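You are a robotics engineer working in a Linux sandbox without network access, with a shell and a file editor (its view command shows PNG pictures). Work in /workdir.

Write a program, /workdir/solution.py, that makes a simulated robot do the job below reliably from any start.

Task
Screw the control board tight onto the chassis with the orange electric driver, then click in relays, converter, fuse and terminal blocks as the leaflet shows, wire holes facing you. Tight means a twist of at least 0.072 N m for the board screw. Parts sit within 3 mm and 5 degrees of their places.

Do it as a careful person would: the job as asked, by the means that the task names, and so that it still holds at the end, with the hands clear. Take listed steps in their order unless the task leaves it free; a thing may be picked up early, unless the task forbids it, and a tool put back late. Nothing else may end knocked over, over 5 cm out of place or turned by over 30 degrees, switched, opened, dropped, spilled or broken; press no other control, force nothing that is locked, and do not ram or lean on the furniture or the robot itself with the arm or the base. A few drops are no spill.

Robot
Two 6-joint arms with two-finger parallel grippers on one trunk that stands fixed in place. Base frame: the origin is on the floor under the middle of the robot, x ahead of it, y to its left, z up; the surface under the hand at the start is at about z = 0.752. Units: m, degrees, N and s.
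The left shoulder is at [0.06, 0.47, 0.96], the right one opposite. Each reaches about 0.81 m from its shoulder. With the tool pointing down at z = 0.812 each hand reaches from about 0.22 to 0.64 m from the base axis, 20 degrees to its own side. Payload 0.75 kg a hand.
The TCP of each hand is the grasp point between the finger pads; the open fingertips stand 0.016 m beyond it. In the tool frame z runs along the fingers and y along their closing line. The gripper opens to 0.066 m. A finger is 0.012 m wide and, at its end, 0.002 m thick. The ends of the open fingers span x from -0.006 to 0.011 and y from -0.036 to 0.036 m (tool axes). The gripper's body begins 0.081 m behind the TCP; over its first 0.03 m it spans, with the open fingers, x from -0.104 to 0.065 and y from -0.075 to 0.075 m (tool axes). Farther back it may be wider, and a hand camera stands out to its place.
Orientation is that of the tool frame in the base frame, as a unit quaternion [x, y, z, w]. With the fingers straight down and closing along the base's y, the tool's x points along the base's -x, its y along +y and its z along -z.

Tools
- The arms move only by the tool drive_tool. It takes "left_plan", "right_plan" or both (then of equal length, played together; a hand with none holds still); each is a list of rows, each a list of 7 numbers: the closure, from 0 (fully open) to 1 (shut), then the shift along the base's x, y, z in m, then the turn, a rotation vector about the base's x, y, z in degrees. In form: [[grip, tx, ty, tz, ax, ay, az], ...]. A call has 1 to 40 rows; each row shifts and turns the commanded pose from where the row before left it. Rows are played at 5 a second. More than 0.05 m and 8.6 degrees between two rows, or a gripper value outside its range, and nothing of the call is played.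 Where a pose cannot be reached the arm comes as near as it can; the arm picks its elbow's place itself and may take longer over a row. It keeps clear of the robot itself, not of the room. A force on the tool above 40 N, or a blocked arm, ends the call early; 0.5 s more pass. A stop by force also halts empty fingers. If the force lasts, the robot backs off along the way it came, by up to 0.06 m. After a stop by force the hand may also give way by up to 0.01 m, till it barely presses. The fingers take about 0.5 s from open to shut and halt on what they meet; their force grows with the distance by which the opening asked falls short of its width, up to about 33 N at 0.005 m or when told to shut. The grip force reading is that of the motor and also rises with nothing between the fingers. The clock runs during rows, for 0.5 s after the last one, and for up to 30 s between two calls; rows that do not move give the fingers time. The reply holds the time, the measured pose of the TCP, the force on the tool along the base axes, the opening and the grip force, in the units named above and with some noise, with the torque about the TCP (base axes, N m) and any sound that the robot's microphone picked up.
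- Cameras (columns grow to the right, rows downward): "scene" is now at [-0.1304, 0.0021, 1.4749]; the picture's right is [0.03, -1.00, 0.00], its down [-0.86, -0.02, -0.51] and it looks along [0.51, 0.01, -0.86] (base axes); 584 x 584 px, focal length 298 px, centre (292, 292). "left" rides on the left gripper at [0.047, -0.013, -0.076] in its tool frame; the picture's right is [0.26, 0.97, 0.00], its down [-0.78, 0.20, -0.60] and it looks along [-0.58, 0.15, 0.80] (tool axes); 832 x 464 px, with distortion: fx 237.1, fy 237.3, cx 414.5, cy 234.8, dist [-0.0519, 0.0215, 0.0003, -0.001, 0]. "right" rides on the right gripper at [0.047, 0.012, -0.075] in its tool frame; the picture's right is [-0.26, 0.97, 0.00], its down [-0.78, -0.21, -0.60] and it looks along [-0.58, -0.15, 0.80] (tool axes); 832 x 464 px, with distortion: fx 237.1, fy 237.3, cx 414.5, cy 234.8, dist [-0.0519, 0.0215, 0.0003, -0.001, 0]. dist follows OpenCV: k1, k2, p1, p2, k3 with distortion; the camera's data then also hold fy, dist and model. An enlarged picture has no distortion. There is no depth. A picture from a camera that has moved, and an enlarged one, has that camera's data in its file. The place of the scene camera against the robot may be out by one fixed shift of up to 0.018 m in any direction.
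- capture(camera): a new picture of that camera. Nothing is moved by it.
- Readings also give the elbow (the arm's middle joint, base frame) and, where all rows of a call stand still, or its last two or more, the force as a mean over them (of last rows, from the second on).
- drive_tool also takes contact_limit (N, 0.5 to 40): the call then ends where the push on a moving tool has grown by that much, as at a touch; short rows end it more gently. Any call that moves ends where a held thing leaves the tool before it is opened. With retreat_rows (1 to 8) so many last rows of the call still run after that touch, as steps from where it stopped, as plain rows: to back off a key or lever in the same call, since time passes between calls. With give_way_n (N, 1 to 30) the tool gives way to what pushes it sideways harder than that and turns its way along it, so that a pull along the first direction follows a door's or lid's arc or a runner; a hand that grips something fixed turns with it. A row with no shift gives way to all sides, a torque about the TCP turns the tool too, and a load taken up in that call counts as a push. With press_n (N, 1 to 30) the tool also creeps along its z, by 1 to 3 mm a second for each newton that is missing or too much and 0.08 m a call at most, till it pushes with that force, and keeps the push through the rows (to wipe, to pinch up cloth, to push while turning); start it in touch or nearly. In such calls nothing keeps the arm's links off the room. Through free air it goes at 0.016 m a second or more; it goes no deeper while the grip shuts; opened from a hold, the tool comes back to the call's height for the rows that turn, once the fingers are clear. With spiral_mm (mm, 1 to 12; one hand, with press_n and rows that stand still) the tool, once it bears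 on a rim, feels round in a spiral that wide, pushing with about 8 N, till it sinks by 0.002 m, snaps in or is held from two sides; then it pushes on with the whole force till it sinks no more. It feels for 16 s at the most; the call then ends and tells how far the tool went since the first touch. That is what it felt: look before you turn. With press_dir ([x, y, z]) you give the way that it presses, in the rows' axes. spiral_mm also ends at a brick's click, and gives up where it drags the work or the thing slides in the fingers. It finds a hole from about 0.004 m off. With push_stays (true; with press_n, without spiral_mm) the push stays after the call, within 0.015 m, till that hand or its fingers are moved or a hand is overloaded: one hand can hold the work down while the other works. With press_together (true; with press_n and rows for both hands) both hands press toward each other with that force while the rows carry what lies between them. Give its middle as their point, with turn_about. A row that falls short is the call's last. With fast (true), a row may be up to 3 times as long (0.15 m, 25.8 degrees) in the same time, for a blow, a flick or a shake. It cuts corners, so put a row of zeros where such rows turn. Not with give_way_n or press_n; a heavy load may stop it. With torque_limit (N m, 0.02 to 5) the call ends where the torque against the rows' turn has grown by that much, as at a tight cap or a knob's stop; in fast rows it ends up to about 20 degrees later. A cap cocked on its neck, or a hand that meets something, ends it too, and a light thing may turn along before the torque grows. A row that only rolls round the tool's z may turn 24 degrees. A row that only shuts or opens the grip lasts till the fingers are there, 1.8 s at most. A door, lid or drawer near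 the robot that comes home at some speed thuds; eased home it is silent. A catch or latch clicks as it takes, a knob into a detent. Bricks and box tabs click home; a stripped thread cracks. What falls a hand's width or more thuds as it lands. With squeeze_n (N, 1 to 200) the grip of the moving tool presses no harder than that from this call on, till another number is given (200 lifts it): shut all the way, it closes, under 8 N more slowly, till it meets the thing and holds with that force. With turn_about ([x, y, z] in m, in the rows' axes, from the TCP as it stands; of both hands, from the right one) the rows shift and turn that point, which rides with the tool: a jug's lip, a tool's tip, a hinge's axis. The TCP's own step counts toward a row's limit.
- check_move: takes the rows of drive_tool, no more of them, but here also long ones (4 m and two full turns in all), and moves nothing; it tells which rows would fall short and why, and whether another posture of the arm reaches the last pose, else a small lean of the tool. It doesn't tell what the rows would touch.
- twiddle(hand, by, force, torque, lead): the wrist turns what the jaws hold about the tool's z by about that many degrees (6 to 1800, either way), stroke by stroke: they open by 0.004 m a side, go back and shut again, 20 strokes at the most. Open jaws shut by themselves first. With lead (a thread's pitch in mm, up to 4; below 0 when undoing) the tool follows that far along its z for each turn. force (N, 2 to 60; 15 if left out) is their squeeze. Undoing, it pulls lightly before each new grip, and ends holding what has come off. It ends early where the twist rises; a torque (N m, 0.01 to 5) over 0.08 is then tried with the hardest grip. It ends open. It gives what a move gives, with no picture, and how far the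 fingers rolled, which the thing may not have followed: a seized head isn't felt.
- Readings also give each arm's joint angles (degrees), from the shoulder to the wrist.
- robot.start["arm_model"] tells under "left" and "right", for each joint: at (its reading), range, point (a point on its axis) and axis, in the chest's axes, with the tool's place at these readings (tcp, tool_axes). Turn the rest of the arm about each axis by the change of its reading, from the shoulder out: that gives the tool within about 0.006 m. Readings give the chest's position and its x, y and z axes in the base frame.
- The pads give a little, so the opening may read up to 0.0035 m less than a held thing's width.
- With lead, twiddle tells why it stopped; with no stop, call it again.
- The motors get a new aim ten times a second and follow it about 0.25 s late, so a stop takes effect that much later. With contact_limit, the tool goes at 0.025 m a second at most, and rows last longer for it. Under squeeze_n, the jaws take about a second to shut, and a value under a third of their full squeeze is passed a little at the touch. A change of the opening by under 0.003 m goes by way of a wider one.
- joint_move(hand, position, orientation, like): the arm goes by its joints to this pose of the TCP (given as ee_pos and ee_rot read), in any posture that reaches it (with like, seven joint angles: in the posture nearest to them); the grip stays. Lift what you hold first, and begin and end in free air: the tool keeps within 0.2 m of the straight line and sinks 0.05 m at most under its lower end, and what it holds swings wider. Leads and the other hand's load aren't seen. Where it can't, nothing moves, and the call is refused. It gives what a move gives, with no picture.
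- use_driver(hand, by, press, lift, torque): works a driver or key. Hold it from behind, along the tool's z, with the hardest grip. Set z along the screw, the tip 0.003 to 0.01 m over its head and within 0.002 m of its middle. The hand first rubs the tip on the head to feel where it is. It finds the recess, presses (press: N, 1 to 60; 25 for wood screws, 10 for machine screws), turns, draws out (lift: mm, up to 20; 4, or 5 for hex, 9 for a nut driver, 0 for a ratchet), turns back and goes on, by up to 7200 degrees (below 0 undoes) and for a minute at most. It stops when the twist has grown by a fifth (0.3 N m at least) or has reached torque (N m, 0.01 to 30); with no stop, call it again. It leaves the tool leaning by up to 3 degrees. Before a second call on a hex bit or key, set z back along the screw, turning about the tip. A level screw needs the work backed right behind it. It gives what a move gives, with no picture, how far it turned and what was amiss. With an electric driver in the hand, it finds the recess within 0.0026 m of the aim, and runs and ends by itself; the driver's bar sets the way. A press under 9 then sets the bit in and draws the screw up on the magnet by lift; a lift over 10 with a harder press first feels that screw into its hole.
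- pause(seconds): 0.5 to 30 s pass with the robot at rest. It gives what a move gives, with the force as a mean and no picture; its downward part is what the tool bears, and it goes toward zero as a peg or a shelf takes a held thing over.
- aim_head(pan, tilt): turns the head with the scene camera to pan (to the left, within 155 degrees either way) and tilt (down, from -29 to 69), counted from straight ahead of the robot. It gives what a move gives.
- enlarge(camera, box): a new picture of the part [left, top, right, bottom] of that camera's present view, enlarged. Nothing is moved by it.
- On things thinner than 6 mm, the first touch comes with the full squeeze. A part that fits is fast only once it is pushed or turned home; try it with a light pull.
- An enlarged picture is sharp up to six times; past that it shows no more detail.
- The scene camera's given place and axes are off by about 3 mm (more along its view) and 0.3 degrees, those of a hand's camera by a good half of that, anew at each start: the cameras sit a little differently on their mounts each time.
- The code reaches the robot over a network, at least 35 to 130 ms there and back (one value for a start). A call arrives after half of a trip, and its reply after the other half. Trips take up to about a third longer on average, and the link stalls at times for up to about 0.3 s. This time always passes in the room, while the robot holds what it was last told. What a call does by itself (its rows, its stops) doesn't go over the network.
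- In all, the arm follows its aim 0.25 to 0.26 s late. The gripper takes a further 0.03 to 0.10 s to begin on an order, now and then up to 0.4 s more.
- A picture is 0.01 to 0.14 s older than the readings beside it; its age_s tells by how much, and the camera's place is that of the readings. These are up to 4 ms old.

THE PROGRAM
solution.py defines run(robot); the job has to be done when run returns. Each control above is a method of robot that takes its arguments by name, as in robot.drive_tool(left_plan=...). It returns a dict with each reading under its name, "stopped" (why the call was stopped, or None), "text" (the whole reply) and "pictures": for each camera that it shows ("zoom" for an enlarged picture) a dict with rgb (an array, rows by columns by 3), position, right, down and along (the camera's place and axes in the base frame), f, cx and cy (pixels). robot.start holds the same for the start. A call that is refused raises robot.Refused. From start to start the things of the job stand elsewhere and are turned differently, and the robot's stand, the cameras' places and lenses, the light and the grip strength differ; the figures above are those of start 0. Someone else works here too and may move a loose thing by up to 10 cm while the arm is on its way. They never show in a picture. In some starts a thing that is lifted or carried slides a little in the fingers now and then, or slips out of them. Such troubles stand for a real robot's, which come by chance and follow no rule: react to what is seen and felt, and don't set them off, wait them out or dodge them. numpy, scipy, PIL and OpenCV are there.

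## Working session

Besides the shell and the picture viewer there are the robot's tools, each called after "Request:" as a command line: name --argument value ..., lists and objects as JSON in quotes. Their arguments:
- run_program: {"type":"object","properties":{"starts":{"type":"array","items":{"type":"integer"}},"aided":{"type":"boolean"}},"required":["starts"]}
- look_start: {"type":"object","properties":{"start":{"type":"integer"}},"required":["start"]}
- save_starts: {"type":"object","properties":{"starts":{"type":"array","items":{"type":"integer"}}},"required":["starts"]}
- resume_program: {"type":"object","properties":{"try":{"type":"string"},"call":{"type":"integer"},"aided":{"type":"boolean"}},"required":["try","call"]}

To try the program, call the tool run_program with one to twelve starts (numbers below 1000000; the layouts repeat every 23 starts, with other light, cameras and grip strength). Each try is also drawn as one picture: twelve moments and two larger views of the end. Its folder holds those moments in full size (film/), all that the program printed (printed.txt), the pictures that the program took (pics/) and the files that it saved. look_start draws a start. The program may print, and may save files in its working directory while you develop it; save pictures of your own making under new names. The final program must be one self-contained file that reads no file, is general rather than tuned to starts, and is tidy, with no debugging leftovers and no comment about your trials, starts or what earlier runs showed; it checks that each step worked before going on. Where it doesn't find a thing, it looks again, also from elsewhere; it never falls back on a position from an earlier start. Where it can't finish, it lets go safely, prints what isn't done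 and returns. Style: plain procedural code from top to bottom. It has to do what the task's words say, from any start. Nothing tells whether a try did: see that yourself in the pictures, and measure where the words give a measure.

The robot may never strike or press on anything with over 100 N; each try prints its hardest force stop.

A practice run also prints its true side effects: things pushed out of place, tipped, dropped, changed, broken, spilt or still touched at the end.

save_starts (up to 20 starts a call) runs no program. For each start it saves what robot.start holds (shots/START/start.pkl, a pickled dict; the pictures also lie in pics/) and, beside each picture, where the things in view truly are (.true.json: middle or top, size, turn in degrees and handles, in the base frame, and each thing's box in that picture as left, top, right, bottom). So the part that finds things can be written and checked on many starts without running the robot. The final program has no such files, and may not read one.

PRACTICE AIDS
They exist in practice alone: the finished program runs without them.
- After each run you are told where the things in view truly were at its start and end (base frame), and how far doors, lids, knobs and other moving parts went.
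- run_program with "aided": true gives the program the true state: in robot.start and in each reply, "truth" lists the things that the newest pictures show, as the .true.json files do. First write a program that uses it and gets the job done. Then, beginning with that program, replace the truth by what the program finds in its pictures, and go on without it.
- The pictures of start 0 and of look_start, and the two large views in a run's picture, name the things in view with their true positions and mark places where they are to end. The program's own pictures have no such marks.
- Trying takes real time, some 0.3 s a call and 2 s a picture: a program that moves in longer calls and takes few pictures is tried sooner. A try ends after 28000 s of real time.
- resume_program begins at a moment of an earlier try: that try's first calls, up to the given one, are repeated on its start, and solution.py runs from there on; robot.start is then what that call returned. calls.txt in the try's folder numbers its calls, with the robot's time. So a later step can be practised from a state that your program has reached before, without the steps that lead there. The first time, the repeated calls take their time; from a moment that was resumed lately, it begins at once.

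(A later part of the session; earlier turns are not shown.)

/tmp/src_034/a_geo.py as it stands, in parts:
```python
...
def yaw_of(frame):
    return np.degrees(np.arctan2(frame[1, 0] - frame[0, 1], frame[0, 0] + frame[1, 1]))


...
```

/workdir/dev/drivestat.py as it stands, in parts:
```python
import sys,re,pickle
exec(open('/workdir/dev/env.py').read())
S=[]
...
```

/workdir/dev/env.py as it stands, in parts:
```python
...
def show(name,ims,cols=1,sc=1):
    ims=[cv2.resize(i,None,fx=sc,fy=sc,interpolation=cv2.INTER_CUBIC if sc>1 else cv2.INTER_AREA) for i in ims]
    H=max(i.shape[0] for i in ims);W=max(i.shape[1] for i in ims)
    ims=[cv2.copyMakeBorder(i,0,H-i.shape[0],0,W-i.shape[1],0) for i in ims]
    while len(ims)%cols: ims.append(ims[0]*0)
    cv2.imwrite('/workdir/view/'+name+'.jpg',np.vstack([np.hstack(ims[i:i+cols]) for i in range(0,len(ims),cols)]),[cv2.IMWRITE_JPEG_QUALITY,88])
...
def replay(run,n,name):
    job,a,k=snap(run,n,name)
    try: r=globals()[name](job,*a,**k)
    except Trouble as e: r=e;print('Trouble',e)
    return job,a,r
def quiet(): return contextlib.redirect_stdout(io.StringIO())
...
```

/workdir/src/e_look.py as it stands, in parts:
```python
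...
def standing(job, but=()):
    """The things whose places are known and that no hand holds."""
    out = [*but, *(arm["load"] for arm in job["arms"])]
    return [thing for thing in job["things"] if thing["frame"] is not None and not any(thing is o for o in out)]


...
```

Request:
run_program --starts '[187,188,189,190,191,192,193,194,195,196,197,198]' --aided true

```text
start 187: the program ran to its end; ended at 1023 s after 944 calls; force stops 0; side effects: none; picture: runs/042_start187/film.png
truly, at the start (base frame, m): control board middle [0.393, 0.323, 0.775], turned -92.0 degrees; board screw middle [0.29, 0.099, 0.75], turned -83.0 degrees; board screw middle [0.395, -0.485, 0.75], turned -31.0 degrees; board screw middle [0.304, -0.357, 0.75], turned -3.0 degrees; board screw middle [0.391, -0.434, 0.75], turned -54.0 degrees; blue relay middle [0.604, 0.318, 0.761], turned 101.0 degrees; yellow relay middle [0.626, 0.091, 0.757], turned -141.0 degrees; yellow relay middle [0.457, 0.462, 0.757], turned 89.0 degrees; blue relay middle [0.549, 0.365, 0.761], turned 28.0 degrees; white converter middle [0.698, 0.192, 0.749], turned 34.0 degrees; red fuse carrier middle [0.592, 0.515, 0.753], turned -117.0 degrees; grey terminal block middle [0.328, -0.049, 0.751], turned 106.0 degrees; green terminal block middle [0.548, -0.383, 0.751], turned -69.0 degrees; orange terminal block middle [0.508, -0.179, 0.751], turned -85.0 degrees; control chassis middle [0.48, 0.0, 0.765], turned -90.0 degrees; electric cross screwdriver middle [0.624, -0.287, 0.899], turned -90.0 degrees
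truly, at the end (base frame, m): control board middle [0.479, 0.0, 0.785], turned -90.0 degrees; board screw middle [0.542, 0.1, 0.766], turned -119.0 degrees; blue relay middle [0.527, 0.056, 0.792], turned -90.0 degrees; yellow relay middle [0.527, -0.018, 0.792], turned -91.0 degrees; yellow relay middle [0.527, 0.02, 0.792], turned -90.0 degrees; blue relay middle [0.563, 0.268, 0.761], turned 27.0 degrees; white converter middle [0.698, 0.192, 0.749], turned 34.0 degrees; red fuse carrier middle [0.592, 0.515, 0.753], turned -117.0 degrees; grey terminal block middle [0.328, -0.049, 0.751], turned 106.0 degrees; green terminal block middle [0.548, -0.383, 0.751], turned -69.0 degrees; orange terminal block middle [0.508, -0.179, 0.751], turned -85.0 degrees
truly, parts that move: way bar (green end pushed in: it drives in; red: o slides from -5 (shut) to 5 (open) mm: 5 at the start, 5 to 5 on the way, 5 at the end; electric cross screwdriver shaft turns from 0 (shut) to 360 (open) degrees: -0 at the start, -0 to -0 on the way, -0 at the end
done 17 of 23
While trying to seat the board: the board has left the left hand
While trying to click in the blue relay at (48.3, 56.3): the blue relay isn't where it was seen
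While trying to click in the blue relay at (48.3, -56.3): no blue relay is to be seen
While trying to click in the blue relay at (48.3, -56.3): no blue relay is to be seen
While trying to click in the blue relay at (48.3, -56.3): no blue relay is to be seen
While trying to click in the blue relay at (48.3, -56.3): no blue relay is to be seen
While trying to click in the blue relay at (48.3, -56.3): no blue relay is to be seen
While trying to click in the blue relay at (48.3, -56.3): no blue relay is to be seen

start 188: the program ran to its end; ended at 1041 s after 751 calls; force stops 0; side effects: none; picture: runs/042_start188/film.png
truly, at the start (base frame, m): control board middle [0.348, 0.289, 0.775], turned -86.0 degrees; board screw middle [0.575, -0.228, 0.75], turned -52.0 degrees; board screw middle [0.418, -0.474, 0.754], turned 157.0 degrees; board screw middle [0.369, -0.249, 0.75], turned 88.0 degrees; board screw middle [0.565, -0.145, 0.75], turned -111.0 degrees; blue relay middle [0.633, -0.007, 0.757], turned -93.0 degrees; yellow relay middle [0.278, 0.001, 0.757], turned 96.0 degrees; yellow relay middle [0.562, 0.228, 0.761], turned 74.0 degrees; blue relay middle [0.287, 0.124, 0.757], turned -35.0 degrees; white converter middle [0.646, 0.23, 0.749], turned -21.0 degrees; red fuse carrier middle [0.514, 0.288, 0.757], turned 160.0 degrees; grey terminal block middle [0.389, -0.519, 0.751], turned -77.0 degrees; green terminal block middle [0.294, -0.188, 0.751], turned -7.0 degrees; orange terminal block middle [0.476, -0.519, 0.751], turned -64.0 degrees; control chassis middle [0.43, -0.05, 0.765], turned -90.0 degrees; electric cross screwdriver middle [0.574, -0.337, 0.899], turned -90.0 degrees
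truly, at the end (base frame, m): control board middle [0.429, -0.05, 0.785], turned -90.0 degrees; board screw middle [0.367, -0.15, 0.766], turned -100.0 degrees; board screw middle [0.493, -0.15, 0.766], turned 53.0 degrees; blue relay middle [0.477, -0.106, 0.792], turned -90.0 degrees; yellow relay middle [0.477, -0.031, 0.792], turned -90.0 degrees; yellow relay middle [0.477, -0.069, 0.792], turned -90.0 degrees; blue relay middle [0.477, 0.006, 0.792], turned -90.0 degrees; white converter middle [0.427, 0.008, 0.784], turned -90.0 degrees; red fuse carrier middle [0.427, -0.106, 0.787], turned -91.0 degrees; grey terminal block middle [0.372, -0.057, 0.786], turned -90.0 degrees; green terminal block middle [0.372, -0.003, 0.786], turned -91.0 degrees; orange terminal block middle [0.372, -0.103, 0.786], turned -90.0 degrees; cross screwdriver middle [0.575, -0.424, 0.841], turned -90.0 degrees; terminal tray middle [0.415, -0.37, 0.744], turned -90.0 degrees; electric cross screwdriver middle [0.573, -0.338, 0.899], turned -89.0 degrees
truly, parts that move: way bar (green end pushed in: it drives in; red: o slides from -5 (shut) to 5 (open) mm: 5 at the start, 5 to 5 on the way, 5 at the end; electric cross screwdriver shaft turns from 0 (shut) to 360 (open) degrees: -0 at the start, -13583.1 to -0 on the way, -13583.1 at the end
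done 23 of 23
While trying to click in the yellow relay at (48.3, -19): the yellow relay isn't where it was seen
While trying to click in the yellow relay at (48.3, -19): the left hand doesn't reach

start 189: the program ran to its end; ended at 975 s after 719 calls; force stops 0; side effects: none; picture: runs/042_start189/film.png
truly, at the start (base frame, m): control board middle [0.36, 0.332, 0.775], turned -87.0 degrees; board screw middle [0.366, -0.457, 0.75], turned 124.0 degrees; board screw middle [0.6, -0.133, 0.75], turned -168.0 degrees; board screw middle [0.396, -0.454, 0.75], turned -92.0 degrees; blue relay middle [0.572, 0.202, 0.761], turned 165.0 degrees; yellow relay middle [0.46, 0.496, 0.757], turned 134.0 degrees; yellow relay middle [0.582, 0.496, 0.757], turned 13.0 degrees; blue relay middle [0.723, 0.404, 0.757], turned 91.0 degrees; white converter middle [0.568, 0.346, 0.753], turned -18.0 degrees; red fuse carrier middle [0.648, 0.059, 0.753], turned 172.0 degrees; grey terminal block middle [0.356, -0.171, 0.751], turned -51.0 degrees; green terminal block middle [0.344, -0.082, 0.751], turned -25.0 degrees; orange terminal block middle [0.562, -0.391, 0.751], turned 140.0 degrees; control chassis middle [0.48, 0.0, 0.765], turned -90.0 degrees; relay tray middle [0.573, 0.313, 0.744], turned -93.0 degrees; electric cross screwdriver middle [0.624, -0.288, 0.899], turned -90.0 degrees
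truly, at the end (base frame, m): control board middle [0.48, 0.001, 0.785], turned -90.0 degrees; blue relay middle [0.527, 0.057, 0.792], turned -90.0 degrees; yellow relay middle [0.528, 0.02, 0.792], turned -90.0 degrees; yellow relay middle [0.528, -0.018, 0.792], turned -91.0 degrees; blue relay middle [0.528, -0.055, 0.792], turned -90.0 degrees; white converter middle [0.478, 0.059, 0.784], turned -90.0 degrees; red fuse carrier middle [0.478, -0.054, 0.787], turned -90.0 degrees; grey terminal block middle [0.423, -0.006, 0.786], turned -90.0 degrees; green terminal block middle [0.423, 0.048, 0.786], turned -90.0 degrees; orange terminal block middle [0.423, -0.052, 0.786], turned -90.0 degrees
truly, parts that move: way bar (green end pushed in: it drives in; red: o slides from -5 (shut) to 5 (open) mm: 5 at the start, 5 to 5 on the way, 5 at the end; electric cross screwdriver shaft turns from 0 (shut) to 360 (open) degrees: -0 at the start, -11677.7 to -0 on the way, -11677.6 at the end
done 23 of 23

start 190: the program ran to its end; ended at 1000 s after 723 calls; force stops 0; side effects: none; picture: runs/042_start190/film.png
truly, at the start (base frame, m): control board middle [0.465, 0.232, 0.775], turned -97.0 degrees; board screw middle [0.364, -0.508, 0.75], turned 18.0 degrees; board screw middle [0.405, -0.221, 0.75], turned 98.0 degrees; board screw middle [0.359, -0.195, 0.75], turned -163.0 degrees; board screw middle [0.394, -0.13, 0.75], turned 165.0 degrees; blue relay middle [0.658, 0.322, 0.761], turned -52.0 degrees; yellow relay middle [0.382, -0.035, 0.757], turned 12.0 degrees; yellow relay middle [0.653, 0.243, 0.761], turned -70.0 degrees; blue relay middle [0.609, 0.379, 0.761], turned 96.0 degrees; white converter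 middle [0.509, 0.414, 0.749], turned 178.0 degrees; red fuse carrier middle [0.673, 0.171, 0.757], turned -134.0 degrees; grey terminal block middle [0.546, -0.56, 0.751], turned 161.0 degrees; green terminal block middle [0.434, -0.425, 0.751], turned 116.0 degrees; orange terminal block middle [0.451, -0.245, 0.751], turned -78.0 degrees; control chassis middle [0.53, -0.05, 0.765], turned -90.0 degrees; terminal tray middle [0.515, -0.37, 0.744], turned -90.0 degrees
truly, at the end (base frame, m): control board middle [0.53, -0.05, 0.785], turned -90.0 degrees; board screw middle [0.467, -0.15, 0.766], turned -50.0 degrees; board screw middle [0.467, 0.05, 0.766], turned 52.0 degrees; board screw middle [0.593, -0.15, 0.766], turned 0.0 degrees; board screw middle [0.593, 0.05, 0.766], turned 67.0 degrees; blue relay middle [0.578, 0.006, 0.792], turned -91.0 degrees; yellow relay middle [0.578, -0.031, 0.792], turned -90.0 degrees; yellow relay middle [0.578, -0.069, 0.792], turned -90.0 degrees; blue relay middle [0.578, -0.106, 0.792], turned -90.0 degrees; white converter middle [0.528, 0.008, 0.784], turned -90.0 degrees; red fuse carrier middle [0.528, -0.105, 0.787], turned -90.0 degrees; grey terminal block middle [0.473, -0.056, 0.786], turned -90.0 degrees; green terminal block middle [0.473, -0.002, 0.786], turned -90.0 degrees; orange terminal block middle [0.473, -0.102, 0.786], turned -90.0 degrees
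truly, parts that move: way bar (green end pushed in: it drives in; red: o slides from -5 (shut) to 5 (open) mm: 5 at the start, 5 to 5 on the way, 5 at the end; electric cross screwdriver shaft turns from 0 (shut) to 360 (open) degrees: -0 at the start, -13868.4 to -0 on the way, -13868.4 at the end
done 23 of 23
While trying to click in the blue relay at (48.3, -56.3): the blue relay isn't where it was seen

start 191: the program ran to its end; ended at 920 s after 687 calls; force stops 1, the hardest at 40 N; side effects: none; picture: runs/042_start191/film.png
truly, at the start (base frame, m): control board middle [0.371, 0.365, 0.775], turned -91.0 degrees; board screw middle [0.291, -0.338, 0.75], turned -167.0 degrees; board screw middle [0.418, -0.235, 0.754], turned -43.0 degrees; board screw middle [0.312, -0.064, 0.75], turned -177.0 degrees; board screw middle [0.293, -0.375, 0.75], turned 112.0 degrees; blue relay middle [0.578, 0.096, 0.757], turned -113.0 degrees; yellow relay middle [0.299, 0.214, 0.757], turned -103.0 degrees; yellow relay middle [0.505, 0.281, 0.761], turned 41.0 degrees; blue relay middle [0.471, 0.571, 0.757], turned 168.0 degrees; white converter middle [0.637, 0.368, 0.749], turned 5.0 degrees; red fuse carrier middle [0.56, 0.393, 0.757], turned -129.0 degrees; grey terminal block middle [0.395, -0.407, 0.751], turned -89.0 degrees; green terminal block middle [0.513, -0.133, 0.751], turned -19.0 degrees; orange terminal block middle [0.416, -0.153, 0.755], turned 76.0 degrees; control chassis middle [0.43, 0.05, 0.765], turned -90.0 degrees; electric cross screwdriver middle [0.574, -0.238, 0.899], turned -90.0 degrees
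truly, at the end (base frame, m): control board middle [0.429, 0.049, 0.785], turned -90.0 degrees; board screw middle [0.367, -0.05, 0.766], turned 14.0 degrees; blue relay middle [0.478, 0.105, 0.792], turned -90.0 degrees; yellow relay middle [0.477, 0.03, 0.792], turned -90.0 degrees; yellow relay middle [0.478, 0.068, 0.792], turned -90.0 degrees; blue relay middle [0.477, -0.007, 0.792], turned -90.0 degrees; white converter middle [0.428, 0.107, 0.784], turned -90.0 degrees; red fuse carrier middle [0.427, -0.006, 0.787], turned -91.0 degrees; grey terminal block middle [0.372, 0.044, 0.786], turned -90.0 degrees; green terminal block middle [0.373, 0.098, 0.786], turned -90.0 degrees; orange terminal block middle [0.372, -0.002, 0.786], turned -90.0 degrees; board rest middle [0.371, 0.365, 0.75], turned -91.0 degrees
truly, parts that move: electric cross screwdriver shaft turns from 0 (shut) to 360 (open) degrees: -0 at the start, -11453.6 to -0 on the way, -11453.6 at the end; way bar (green end pushed in: it drives in; red: o slides from -5 (shut) to 5 (open) mm: 5 at the start, 5 to 5 on the way, 5 at the end
done 23 of 23

start 192: the program ran to its end; ended at 976 s after 740 calls; force stops 0; side effects: none; picture: runs/042_start192/film.png
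truly, at the start (base frame, m): control board middle [0.365, 0.26, 0.775], turned -90.0 degrees; board screw middle [0.352, 0.121, 0.75], turned 135.0 degrees; board screw middle [0.263, -0.06, 0.75], turned 75.0 degrees; board screw middle [0.272, -0.03, 0.75], turned -134.0 degrees; blue relay middle [0.565, -0.104, 0.757], turned -49.0 degrees; yellow relay middle [0.652, 0.226, 0.757], turned 92.0 degrees; yellow relay middle [0.563, 0.195, 0.761], turned 151.0 degrees; blue relay middle [0.587, -0.028, 0.757], turned 87.0 degrees; white converter middle [0.469, 0.432, 0.749], turned -18.0 degrees; red fuse carrier middle [0.42, 0.12, 0.753], turned 139.0 degrees; grey terminal block middle [0.507, -0.393, 0.751], turned -46.0 degrees; green terminal block middle [0.463, -0.318, 0.751], turned 179.0 degrees; orange terminal block middle [0.433, -0.56, 0.751], turned 27.0 degrees; control chassis middle [0.43, -0.05, 0.765], turned -90.0 degrees; relay tray middle [0.535, 0.27, 0.744], turned -90.0 degrees; electric cross screwdriver middle [0.574, -0.337, 0.899], turned -90.0 degrees
truly, at the end (base frame, m): control board middle [0.43, -0.05, 0.785], turned -90.0 degrees; board screw middle [0.367, -0.15, 0.766], turned -25.0 degrees; board screw middle [0.366, 0.05, 0.766], turned 10.0 degrees; blue relay middle [0.477, 0.006, 0.792], turned -90.0 degrees; yellow relay middle [0.478, -0.069, 0.792], turned -90.0 degrees; yellow relay middle [0.478, -0.031, 0.792], turned -90.0 degrees; blue relay middle [0.478, -0.106, 0.792], turned -90.0 degrees; white converter middle [0.427, 0.008, 0.784], turned -90.0 degrees; red fuse carrier middle [0.428, -0.105, 0.787], turned -90.0 degrees; grey terminal block middle [0.373, -0.056, 0.786], turned -90.0 degrees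; green terminal block middle [0.372, -0.002, 0.786], turned -90.0 degrees; orange terminal block middle [0.373, -0.102, 0.786], turned -89.0 degrees; cross screwdriver middle [0.575, -0.424, 0.841], turned -90.0 degrees; terminal tray middle [0.408, -0.382, 0.744], turned -83.0 degrees
truly, parts that move: way bar (green end pushed in: it drives in; red: o slides from -5 (shut) to 5 (open) mm: 5 at the start, 5 to 5 on the way, 5 at the end; electric cross screwdriver shaft turns from 0 (shut) to 360 (open) degrees: -0 at the start, -20209.5 to -0 on the way, -20209.5 at the end
done 23 of 23

start 193: the program ran to its end; ended at 1026 s after 788 calls; force stops 0; side effects: none; picture: runs/042_start193/film.png
truly, at the start (base frame, m): control board middle [0.415, 0.41, 0.775], turned -90.0 degrees; board screw middle [0.347, 0.252, 0.75], turned 98.0 degrees; board screw middle [0.39, -0.235, 0.75], turned -157.0 degrees; board screw middle [0.362, -0.014, 0.75], turned -87.0 degrees; blue relay middle [0.625, 0.187, 0.757], turned -25.0 degrees; yellow relay middle [0.298, 0.35, 0.757], turned -61.0 degrees; yellow relay middle [0.427, 0.27, 0.757], turned 101.0 degrees; blue relay middle [0.577, 0.506, 0.761], turned 149.0 degrees; white converter middle [0.655, 0.386, 0.753], turned 139.0 degrees; red fuse carrier middle [0.473, 0.554, 0.753], turned -61.0 degrees; grey terminal block middle [0.339, -0.255, 0.751], turned -162.0 degrees; green terminal block middle [0.363, -0.315, 0.751], turned -142.0 degrees; orange terminal block middle [0.39, -0.404, 0.751], turned 27.0 degrees; electric cross screwdriver middle [0.624, -0.188, 0.899], turned -90.0 degrees; terminal tray middle [0.465, -0.22, 0.744], turned -90.0 degrees; control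 chassis middle [0.48, 0.1, 0.765], turned -90.0 degrees
truly, at the end (base frame, m): control board middle [0.479, 0.099, 0.785], turned -90.0 degrees; board screw middle [0.543, 0.2, 0.766], turned 32.0 degrees; board screw middle [0.417, 0.2, 0.766], turned 178.0 degrees; blue relay middle [0.527, 0.155, 0.792], turned -90.0 degrees; yellow relay middle [0.527, 0.081, 0.792], turned -91.0 degrees; yellow relay middle [0.527, 0.118, 0.792], turned -90.0 degrees; blue relay middle [0.527, 0.043, 0.792], turned -90.0 degrees; white converter middle [0.477, 0.157, 0.784], turned -89.0 degrees; red fuse carrier middle [0.477, 0.044, 0.787], turned -90.0 degrees; grey terminal block middle [0.422, 0.093, 0.786], turned -90.0 degrees; green terminal block middle [0.422, 0.147, 0.786], turned -90.0 degrees; orange terminal block middle [0.422, 0.047, 0.786], turned -91.0 degrees; board rest middle [0.415, 0.41, 0.75], turned -90.0 degrees
truly, parts that move: way bar (green end pushed in: it drives in; red: o slides from -5 (shut) to 5 (open) mm: 5 at the start, 5 to 5 on the way, 5 at the end; electric cross screwdriver shaft turns from 0 (shut) to 360 (open) degrees: -0 at the start, -12465.3 to -0 on the way, -12465.3 at the end
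done 23 of 23
While trying to click in the yellow relay at (48.3, -19): the yellow relay isn't where it was seen
While trying to click in the blue relay at (48.3, -56.3): the blue relay isn't where it was seen

start 194: the program ran to its end; ended at 1074 s after 801 calls; force stops 0; side effects: none; picture: runs/042_start194/film.png
truly, at the start (base frame, m): control board middle [0.403, 0.302, 0.775], turned -94.0 degrees; board screw middle [0.417, -0.168, 0.75], turned -152.0 degrees; board screw middle [0.338, -0.112, 0.75], turned -47.0 degrees; blue relay middle [0.497, 0.522, 0.757], turned -152.0 degrees; yellow relay middle [0.633, 0.262, 0.761], turned -1.0 degrees; yellow relay middle [0.553, 0.304, 0.761], turned -13.0 degrees; blue relay middle [0.616, 0.382, 0.761], turned -122.0 degrees; white converter middle [0.728, 0.339, 0.749], turned -47.0 degrees; red fuse carrier middle [0.441, 0.484, 0.753], turned -135.0 degrees; grey terminal block middle [0.391, -0.299, 0.751], turned -156.0 degrees; green terminal block middle [0.579, -0.175, 0.751], turned 159.0 degrees; orange terminal block middle [0.548, -0.262, 0.751], turned -28.0 degrees; control chassis middle [0.48, 0.0, 0.765], turned -90.0 degrees; relay tray middle [0.585, 0.32, 0.744], turned -90.0 degrees; electric cross screwdriver middle [0.624, -0.288, 0.899], turned -90.0 degrees; terminal tray middle [0.465, -0.32, 0.744], turned -90.0 degrees
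truly, at the end (base frame, m): control board middle [0.479, -0.001, 0.785], turned -90.0 degrees; board screw middle [0.543, -0.1, 0.766], turned 54.0 degrees; board screw middle [0.417, -0.1, 0.766], turned -162.0 degrees; blue relay middle [0.527, -0.057, 0.792], turned -90.0 degrees; yellow relay middle [0.528, 0.018, 0.792], turned -91.0 degrees; yellow relay middle [0.527, -0.02, 0.792], turned -90.0 degrees; blue relay middle [0.527, 0.055, 0.792], turned -90.0 degrees; white converter middle [0.477, 0.057, 0.784], turned -90.0 degrees; red fuse carrier middle [0.478, -0.056, 0.787], turned -90.0 degrees; grey terminal block middle [0.422, -0.007, 0.786], turned -89.0 degrees; green terminal block middle [0.422, 0.047, 0.786], turned -90.0 degrees; orange terminal block middle [0.422, -0.053, 0.786], turned -91.0 degrees
truly, parts that move: electric cross screwdriver shaft turns from 0 (shut) to 360 (open) degrees: -0 at the start, -10971.3 to -0 on the way, -10971.1 at the end; way bar (green end pushed in: it drives in; red: o slides from -5 (shut) to 5 (open) mm: 5 at the start, 5 to 5 on the way, 5 at the end
done 23 of 23
While trying to set a screw at (63, 100): the screw doesn't go down its hole

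start 195: the program ran to its end; ended at 1050 s after 825 calls; force stops 0; side effects: none; picture: runs/042_start195/film.png
truly, at the start (base frame, m): control board middle [0.384, 0.392, 0.775], turned -93.0 degrees; board screw middle [0.624, 0.02, 0.75], turned -70.0 degrees; board screw middle [0.43, -0.08, 0.75], turned 51.0 degrees; board screw middle [0.339, -0.335, 0.75], turned -23.0 degrees; blue relay middle [0.733, 0.499, 0.757], turned 124.0 degrees; yellow relay middle [0.565, 0.426, 0.761], turned 53.0 degrees; yellow relay middle [0.559, 0.509, 0.761], turned 5.0 degrees; blue relay middle [0.566, 0.56, 0.761], turned 159.0 degrees; white converter middle [0.632, 0.105, 0.749], turned -67.0 degrees; red fuse carrier middle [0.672, 0.436, 0.753], turned -132.0 degrees; grey terminal block middle [0.341, 0.027, 0.751], turned -31.0 degrees; green terminal block middle [0.542, -0.235, 0.751], turned -127.0 degrees; orange terminal block middle [0.615, -0.108, 0.751], turned -174.0 degrees; control chassis middle [0.48, 0.1, 0.765], turned -90.0 degrees; electric cross screwdriver middle [0.624, -0.188, 0.899], turned -90.0 degrees; terminal tray middle [0.465, -0.22, 0.744], turned -90.0 degrees
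truly, at the end (base frame, m): control board middle [0.479, 0.101, 0.785], turned -90.0 degrees; board screw middle [0.417, 0.2, 0.766], turned -85.0 degrees; board screw middle [0.543, 0.0, 0.766], turned -162.0 degrees; board screw middle [0.417, 0.0, 0.766], turned -106.0 degrees; blue relay middle [0.527, 0.045, 0.792], turned -91.0 degrees; yellow relay middle [0.527, 0.082, 0.792], turned -91.0 degrees; yellow relay middle [0.527, 0.12, 0.792], turned -90.0 degrees; blue relay middle [0.527, 0.157, 0.792], turned -90.0 degrees; white converter middle [0.478, 0.159, 0.784], turned -90.0 degrees; red fuse carrier middle [0.478, 0.046, 0.787], turned -90.0 degrees; grey terminal block middle [0.422, 0.095, 0.786], turned -90.0 degrees; green terminal block middle [0.423, 0.149, 0.786], turned -90.0 degrees; orange terminal block middle [0.655, -0.044, 0.751], turned -170.0 degrees; board rest middle [0.384, 0.392, 0.75], turned -93.0 degrees
truly, parts that move: way bar (green end pushed in: it drives in; red: o slides from -5 (shut) to 5 (open) mm: 5 at the start, 5 to 5 on the way, 5 at the end; electric cross screwdriver shaft turns from 0 (shut) to 360 (open) degrees: -0 at the start, -12106.7 to -0 on the way, -12106.7 at the end
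done 22 of 23
While trying to click in the orange terminal block at (-57, -52.2): the orange terminal block isn't where it was seen
While trying to click in the orange terminal block at (-57, -52.2): no hand can get at the orange terminal block
While trying to click in the orange terminal block at (-57, -52.2): no hand can get at the orange terminal block
While trying to click in the orange terminal block at (-57, -52.2): no orange terminal block is to be seen
While trying to click in the orange terminal block at (-57, -52.2): no hand can get at the orange terminal block
While trying to click in the orange terminal block at (-57, -52.2): no hand can get at the orange terminal block

start 196: the program ran to its end; ended at 833 s after 642 calls; force stops 0; side effects: none; picture: runs/042_start196/film.png
truly, at the start (base frame, m): control board middle [0.324, 0.156, 0.775], turned -90.0 degrees; board screw middle [0.449, -0.457, 0.754], turned -175.0 degrees; board screw middle [0.263, -0.307, 0.75], turned 47.0 degrees; board screw middle [0.303, -0.331, 0.75], turned -49.0 degrees; board screw middle [0.351, -0.407, 0.75], turned 173.0 degrees; blue relay middle [0.66, 0.176, 0.757], turned 56.0 degrees; yellow relay middle [0.592, -0.132, 0.757], turned -14.0 degrees; yellow relay middle [0.585, -0.017, 0.757], turned -170.0 degrees; blue relay middle [0.68, 0.254, 0.757], turned 161.0 degrees; white converter middle [0.388, 0.305, 0.749], turned 127.0 degrees; red fuse carrier middle [0.571, -0.087, 0.753], turned -159.0 degrees; grey terminal block middle [0.292, -0.547, 0.751], turned -149.0 degrees; green terminal block middle [0.563, -0.233, 0.751], turned 109.0 degrees; orange terminal block middle [0.38, -0.327, 0.751], turned 24.0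 degrees; control chassis middle [0.43, -0.15, 0.765], turned -90.0 degrees; relay tray middle [0.535, 0.17, 0.744], turned -90.0 degrees
truly, at the end (base frame, m): control board middle [0.429, -0.15, 0.785], turned -90.0 degrees; board screw middle [0.493, -0.05, 0.766], turned 60.0 degrees; board screw middle [0.367, -0.25, 0.766], turned -66.0 degrees; blue relay middle [0.477, -0.094, 0.792], turned -90.0 degrees; yellow relay middle [0.477, -0.132, 0.792], turned -90.0 degrees; yellow relay middle [0.477, -0.169, 0.792], turned -90.0 degrees; blue relay middle [0.477, -0.206, 0.792], turned -90.0 degrees; white converter middle [0.427, -0.092, 0.784], turned -90.0 degrees; red fuse carrier middle [0.427, -0.205, 0.787], turned -91.0 degrees; grey terminal block middle [0.372, -0.156, 0.786], turned -89.0 degrees; green terminal block middle [0.372, -0.102, 0.786], turned -90.0 degrees; orange terminal block middle [0.372, -0.202, 0.786], turned -89.0 degrees; cross screwdriver middle [0.575, -0.524, 0.841], turned -90.0 degrees; electric cross screwdriver middle [0.573, -0.44, 0.899], turned -90.0 degrees; way bar (green end pushed in: it drives in; red: o middle [0.569, -0.439, 0.848], slid to 0.005 (shut -0.005, open 0.005); terminal tray middle [0.446, -0.44, 0.744], turned -78.0 degrees
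truly, parts that move: way bar (green end pushed in: it drives in; red: o slides from -5 (shut) to 5 (open) mm: 5 at the start, 5 to 5 on the way, 5 at the end; electric cross screwdriver shaft turns from 0 (shut) to 360 (open) degrees: -0 at the start, -10550.7 to -0 on the way, -10550.7 at the end
done 23 of 23
While trying to click in the grey terminal block at (-57, -6): the grey terminal block isn't where it was seen

start 197: the program ran to its end; ended at 1159 s after 866 calls; force stops 0; side effects: none; picture: runs/042_start197/film.png
truly, at the start (base frame, m): control board middle [0.366, 0.451, 0.775], turned -89.0 degrees; board screw middle [0.403, -0.325, 0.754], turned -98.0 degrees; board screw middle [0.26, -0.236, 0.75], turned -155.0 degrees; board screw middle [0.316, -0.058, 0.75], turned 85.0 degrees; blue relay middle [0.556, 0.61, 0.757], turned 140.0 degrees; yellow relay middle [0.554, 0.454, 0.761], turned 160.0 degrees; yellow relay middle [0.567, 0.401, 0.761], turned 172.0 degrees; blue relay middle [0.485, 0.59, 0.757], turned 26.0 degrees; white converter middle [0.552, 0.338, 0.753], turned 99.0 degrees; red fuse carrier middle [0.658, 0.455, 0.753], turned 102.0 degrees; grey terminal block middle [0.321, -0.272, 0.751], turned -141.0 degrees; green terminal block middle [0.493, -0.183, 0.751], turned -129.0 degrees; orange terminal block middle [0.487, -0.355, 0.751], turned 156.0 degrees; electric cross screwdriver middle [0.574, -0.188, 0.899], turned -90.0 degrees; control chassis middle [0.43, 0.1, 0.765], turned -90.0 degrees; way bar (green end pushed in: it drives in; red: o middle [0.569, -0.188, 0.848], slid to 0.005 (shut -0.005, open 0.005)
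truly, at the end (base frame, m): control board middle [0.43, 0.1, 0.785], turned -90.0 degrees; board screw middle [0.367, 0.0, 0.766], turned 52.0 degrees; blue relay middle [0.478, 0.044, 0.792], turned -90.0 degrees; yellow relay middle [0.478, 0.081, 0.792], turned -90.0 degrees; yellow relay middle [0.478, 0.119, 0.792], turned -90.0 degrees; blue relay middle [0.478, 0.156, 0.792], turned -90.0 degrees; white converter middle [0.428, 0.158, 0.784], turned -91.0 degrees; red fuse carrier middle [0.428, 0.045, 0.787], turned -90.0 degrees; grey terminal block middle [0.373, 0.094, 0.786], turned -90.0 degrees; green terminal block middle [0.373, 0.148, 0.786], turned -90.0 degrees; orange terminal block middle [0.373, 0.048, 0.786], turned -90.0 degrees; board rest middle [0.366, 0.451, 0.75], turned -89.0 degrees
truly, parts that move: way bar (green end pushed in: it drives in; red: o slides from -5 (shut) to 5 (open) mm: 5 at the start, 5 to 5 on the way, 5 at the end; electric cross screwdriver shaft turns from 0 (shut) to 360 (open) degrees: -0 at the start, -16854.1 to -0 on the way, -16854 at the end
done 23 of 23
While trying to put the driver back: the driver doesn't go in
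While trying to click in the orange terminal block at (-57, -52.2): the orange terminal block isn't where it was seen

start 198: the program ran to its end; ended at 974 s after 692 calls; force stops 0; side effects: none; picture: runs/042_start198/film.png
truly, at the start (base frame, m): control board middle [0.341, 0.277, 0.775], turned -91.0 degrees; board screw middle [0.263, -0.146, 0.75], turned 38.0 degrees; board screw middle [0.397, -0.524, 0.75], turned 39.0 degrees; board screw middle [0.533, -0.21, 0.75], turned -176.0 degrees; board screw middle [0.419, -0.33, 0.754], turned 74.0 degrees; blue relay middle [0.625, 0.145, 0.757], turned 41.0 degrees; yellow relay middle [0.573, -0.057, 0.757], turned -77.0 degrees; yellow relay middle [0.745, 0.287, 0.757], turned 156.0 degrees; blue relay middle [0.554, 0.29, 0.761], turned 126.0 degrees; white converter middle [0.469, 0.456, 0.749], turned -46.0 degrees; red fuse carrier middle [0.462, 0.122, 0.753], turned 77.0 degrees; grey terminal block middle [0.36, -0.37, 0.751], turned 0.0 degrees; green terminal block middle [0.572, -0.168, 0.751], turned -68.0 degrees; orange terminal block middle [0.345, -0.222, 0.751], turned -115.0 degrees; control chassis middle [0.43, -0.05, 0.765], turned -90.0 degrees; relay tray middle [0.52, 0.272, 0.744], turned -90.0 degrees
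truly, at the end (base frame, m): control board middle [0.43, -0.05, 0.785], turned -90.0 degrees; board screw middle [0.367, -0.15, 0.766], turned 62.0 degrees; blue relay middle [0.478, -0.106, 0.792], turned -90.0 degrees; yellow relay middle [0.478, -0.031, 0.793], turned -90.0 degrees; yellow relay middle [0.478, -0.069, 0.792], turned -90.0 degrees; blue relay middle [0.478, 0.006, 0.792], turned -90.0 degrees; white converter middle [0.428, 0.008, 0.784], turned -90.0 degrees; red fuse carrier middle [0.428, -0.105, 0.787], turned -89.0 degrees; grey terminal block middle [0.373, -0.057, 0.786], turned -89.0 degrees; green terminal block middle [0.373, -0.003, 0.786], turned -90.0 degrees; orange terminal block middle [0.373, -0.103, 0.786], turned -90.0 degrees; cross screwdriver middle [0.575, -0.424, 0.841], turned -90.0 degrees; terminal tray middle [0.415, -0.37, 0.744], turned -90.0 degrees
truly, parts that move: way bar (green end pushed in: it drives in; red: o slides from -5 (shut) to 5 (open) mm: 5 at the start, 5 to 5 on the way, 5 at the end; electric cross screwdriver shaft turns from 0 (shut) to 360 (open) degrees: -0 at the start, -10887.4 to -0 on the way, -10887.4 at the end
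done 23 of 23
```

```bash
cd /workdir; grep -n -E "While|blue relay|STEP 1[4-7]" runs/042_start187/out.txt | grep -v marks | sed -E 's/\[ +/[/g; s/ +/ /g' | cut -c1-170 | head -70
```

```text
28:[17] try blue relay [0.55 0.37 0.76] 62 1 1.91
29:[17] try blue relay [0.6 0.32 0.76] 60 0.984 1.86
30:[17] found blue relay [548.89 366.44 761.49] -61.1 0.0706 62 1 1.91
31:[17] found blue relay [604.08 319.43 761.49] 11.1 0.0594 60 0.984 1.86
33:[17] print blue relay 0.385 0.787
35:[17] print blue relay 0.39 0.79
104:While trying to seat the board: the board has left the left hand
113:[59] stock blue relay 61 61 1.9
114:[59] stock blue relay 59 60 1.84
573:[381] STEP 14 click in the blue relay at (48.3, 56.3)
574:[381] plan blue relay [0.55 0.37 0.76] left cost 0.733 pitch 22.5 width 0.021 skew 0 stop None
577:[385] close blue relay 0 46 0.12 [0. 0. 0. 0. 0. 0.]
579:While trying to click in the blue relay at (48.3, 56.3): the blue relay isn't where it was seen
588:[398] stock blue relay 57 60 1.84
596:[398] plan blue relay [0.6 0.32 0.76] left cost 1.44 pitch 30 width 0.028 skew 0 stop (array([0.33, 0.01, 0.74]), np.float64(0.0))
599:[402] close blue relay 41 45 1.81 [-0.08 0.28 -1.04 0.59 0.06 -0.19]
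601:[402] print blue relay 0.804 0.345
603:[402] print blue relay 0.812 0.347
617:[415] plan blue relay [0.33 0.01 0.76] left cost 0.427 pitch 30 width 0.021 skew 0 stop None
619:[419] close blue relay 50 50 1.94 [-0.6 -0.21 -0.34 -0.8 -0.01 0.61]
621:[419] print blue relay 0.825 0.339
623:[419] print blue relay 0.827 0.359
646:[441] seated blue relay 84 0.894 [0.17 0.25 -0.04 0.08 -0.45 0.04]
648:[441] STEP 15 click in the yellow relay at (48.3, 19)
681:[469] STEP 16 click in the yellow relay at (48.3, -19)
717:[500] STEP 17 click in the blue relay at (48.3, -56.3)
753:While trying to click in the blue relay at (48.3, -56.3): no blue relay is to be seen
779:[588] try blue relay [0.38 0.24 0.76] 13 0.148 0.252
803:While trying to click in the blue relay at (48.3, -56.3): no blue relay is to be seen
852:While trying to click in the blue relay at (48.3, -56.3): no blue relay is to be seen
901:While trying to click in the blue relay at (48.3, -56.3): no blue relay is to be seen
951:While trying to click in the blue relay at (48.3, -56.3): no blue relay is to be seen
1003:While trying to click in the blue relay at (48.3, -56.3): no blue relay is to be seen
```

```bash
cd /workdir && grep -n -E "While|orange term|STEP 22" runs/042_start195/out.txt | grep -v -E "marks|  try" | sed -E 's/\[ +/[/g; s/ +/ /g' | cut -c1-170 | head -40; ls runs/042_start195/survey*
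```

```text
57:[15] found orange terminal block [616.17 -111.82 751. ] 94.9 0.0715 39 1 1.68
92:[40] close orange terminal block 49 50 1.7 [-0.29 0.1 -0.48 -0.2 -0.16 1.06]
890:[674] STEP 22 click in the orange terminal block at (-57, -52.2)
891:[677] close orange terminal block 63 64 1.74 [-0.06 -0.01 0.03 -0.15 -0.11 -0.19]
895:[677] plan orange terminal block [0.62 -0.11 0.75] right cost 12.1 pitch 54 width 0.0201 skew 20 stop None
898:[682] close orange terminal block 72 82 1.68 [0.7 -0.5 0.4 -0.11 -0.42 0.24]
903:[684] plan orange terminal block [0.62 -0.11 0.75] right cost 14.1 pitch 54 width 0.0201 skew 20 stop None
906:[688] close orange terminal block 0 84 0.12 [0. -0. 0. 0. 0. 0.]
908:While trying to click in the orange terminal block at (-57, -52.2): the orange terminal block isn't where it was seen
918:[698] found orange terminal block [656.73 -48.45 751. ] 98.3 0.0444 37 0.974 1.7
920:[701] close orange terminal block 64 70 1.71 [-0.62 -0.26 -0.4 -0.3 -0.12 1.56]
925:[705] close orange terminal block 65 70 1.67 [-0.48 0.58 0.2 0.01 -0.11 -0.29]
929:While trying to click in the orange terminal block at (-57, -52.2): no hand can get at the orange terminal block
939:[715] found orange terminal block [656.61 -48.49 751. ] -81 0.085 36 0.947 1.67
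941:[718] close orange terminal block 63 70 1.69 [-1.55 0.41 -0.31 -0.1 -0.07 0.39]
946:[722] close orange terminal block 67 70 1.75 [1.28 -0.42 -0.42 -0.3 -0.3 0.23]
950:While trying to click in the orange terminal block at (-57, -52.2): no hand can get at the orange terminal block
994:While trying to click in the orange terminal block at (-57, -52.2): no orange terminal block is to be seen
1004:[800] found orange terminal block [656.55 -48.5 751. ] -81.1 0.0777 36 0.947 1.66
1006:[803] close orange terminal block 64 70 1.73 [-1.46 0.81 -0.41 0.02 -0.03 0.41]
1011:[807] close orange terminal block 67 70 1.72 [1.27 -0.86 -0.38 -0.29 -0.32 0.19]
1015:While trying to click in the orange terminal block at (-57, -52.2): no hand can get at the orange terminal block
1025:[817] found orange terminal block [656.61 -48.41 751. ] 98.7 0.0799 35 0.921 1.67
1027:[820] close orange terminal block 66 70 1.72 [0.15 -0.09 -0.64 -0.31 -0.42 1.11]
1032:[824] close orange terminal block 66 70 1.7 [-1.24 0.54 -0.18 0.04 0.06 -0.18]
1036:While trying to click in the orange terminal block at (-57, -52.2): no hand can get at the orange terminal block
runs/042_start195/survey_0015.jpg
runs/042_start195/survey_0698.jpg
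runs/042_start195/survey_0715.jpg
runs/042_start195/survey_0732.jpg
runs/042_start195/survey_0741.jpg
runs/042_start195/survey_0800.jpg
runs/042_start195/survey_0817.jpg
```

```bash
cd /workdir && ls runs/042_start187/survey* | tr '\n' ' '; python3 - <<'E'
exec(open('/workdir/dev/env.py').read())
with quiet(): job,a,r=replay('042_start187',390,'survey')
im=cv2.imread('runs/042_start187/survey_0398.jpg');print(im.shape)
b=cv2.cvtColor(np.uint8(job['bare']*120+job['bench']*120)[::-1,::-1],cv2.COLOR_GRAY2BGR)
show('a',[cv2.resize(im,None,fx=1200/im.shape[1],fy=1200/im.shape[1],interpolation=cv2.INTER_AREA),cv2.resize(b,None,fx=3,fy=3)])
for t in standing(job)[1:]: print(t['kind'],t['frame'][:3,3]*1000,round(yaw_of(t['frame'])),t['seat'])
E
```

```text
runs/042_start187/survey_0017.jpg runs/042_start187/survey_0059.jpg runs/042_start187/survey_0398.jpg runs/042_start187/survey_0513.jpg runs/042_start187/survey_0577.jpg runs/042_start187/survey_0588.jpg runs/042_start187/survey_0652.jpg runs/042_start187/survey_0663.jpg runs/042_start187/survey_0727.jpg runs/042_start187/survey_0738.jpg runs/042_start187/survey_0802.jpg runs/042_start187/survey_0813.jpg runs/042_start187/survey_0877.jpg runs/042_start187/survey_0888.jpg (1168, 2920, 3)
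chassis [479.43   1.7  752.  ] 0 None
holder [ 625.64 -329.32  740.01] 0 None
driver [ 623.51 -285.81  745.96] 179 None
leaflet [714.44 -91.5  739.94] 2 None
board [479.43   1.92 772.1 ] 0 chassis
board rest [579.73 268.95 740.  ] -1 None
terminal tray [ 463.28 -318.19  740.01] 0 None
relay tray [583.46 320.79 739.99] 0 None
screw plate [ 355.33 -268.68  740.  ] 0 None
blue relay [604.1  319.43 743.99] -169 None
yellow relay [626.61  91.75 740.  ] -51 None
yellow relay [456.25 462.63 740.  ] 179 None
converter [699.22 192.9  740.  ] 124 None
fuse [592.27 515.95 740.  ] -28 None
green terminal block [ 547.64 -382.39  740.  ] 22 None
grey terminal block [326.84 -47.88 740.  ] -164 None
orange terminal block [ 507.31 -177.59  740.  ] 5 None
screw [542.29 -98.2  756.3 ] 0 (63, -100)
screw [416.29 -98.   756.12] 0 (-63, -100)
screw [416.6  102.   755.89] 0 (-63, 100)
screw [542.6  101.8  756.07] 0 (63, 100)
```

View /workdir/view/a.jpg

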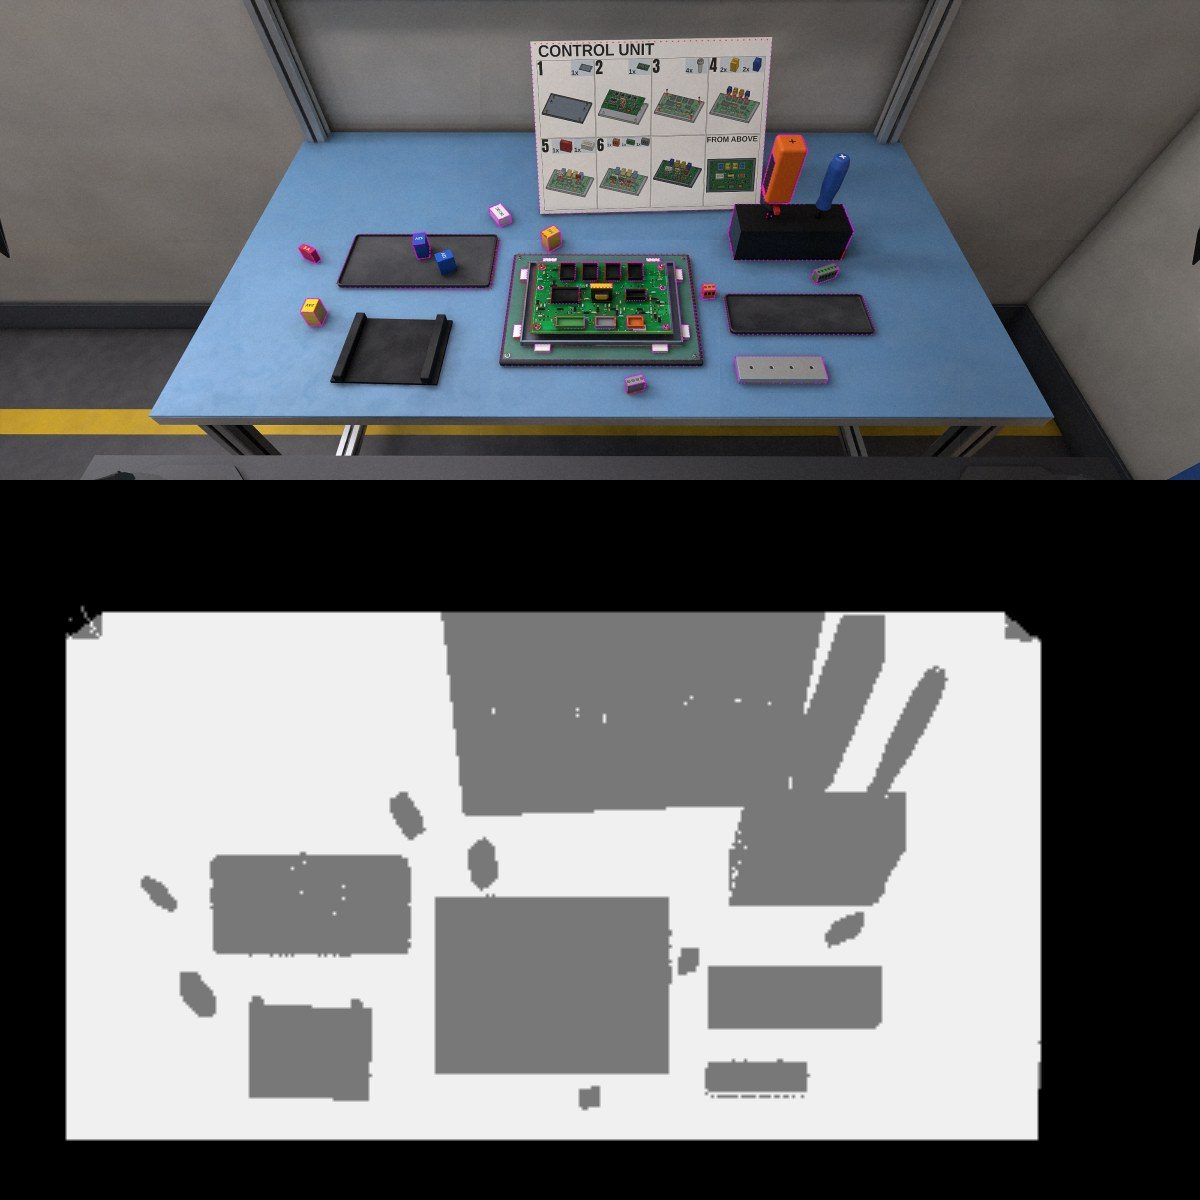

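```bash
cd /workdir; ls; wc -l src/*; ls runs | tail -30
```

```text
build.sh
d.sh
dev
final.sh
o.sh
pics
rp.py
runs
shots
sk.py
solution.py
src
start0
view
    82 src/a_geo.py
   134 src/b_arm.py
   267 src/c_vis.py
   162 src/d_models.py
   210 src/e_look.py
   325 src/f_move.py
   410 src/g_find.py
   221 src/h_plan.py
   360 src/i_hand.py
   415 src/j_steps.py
   145 src/z_run.py
  2731 total
040_start169
040_start170
040_start171
040_start172
040_start173
040_start174
041_start175
041_start176
041_start177
041_start178
041_start179
041_start180
041_start181
041_start182
041_start183
041_start184
041_start185
041_start186
042_start187
042_start188
042_start189
042_start190
042_start191
042_start192
042_start193
042_start194
042_start195
042_start196
042_start197
042_start198
```

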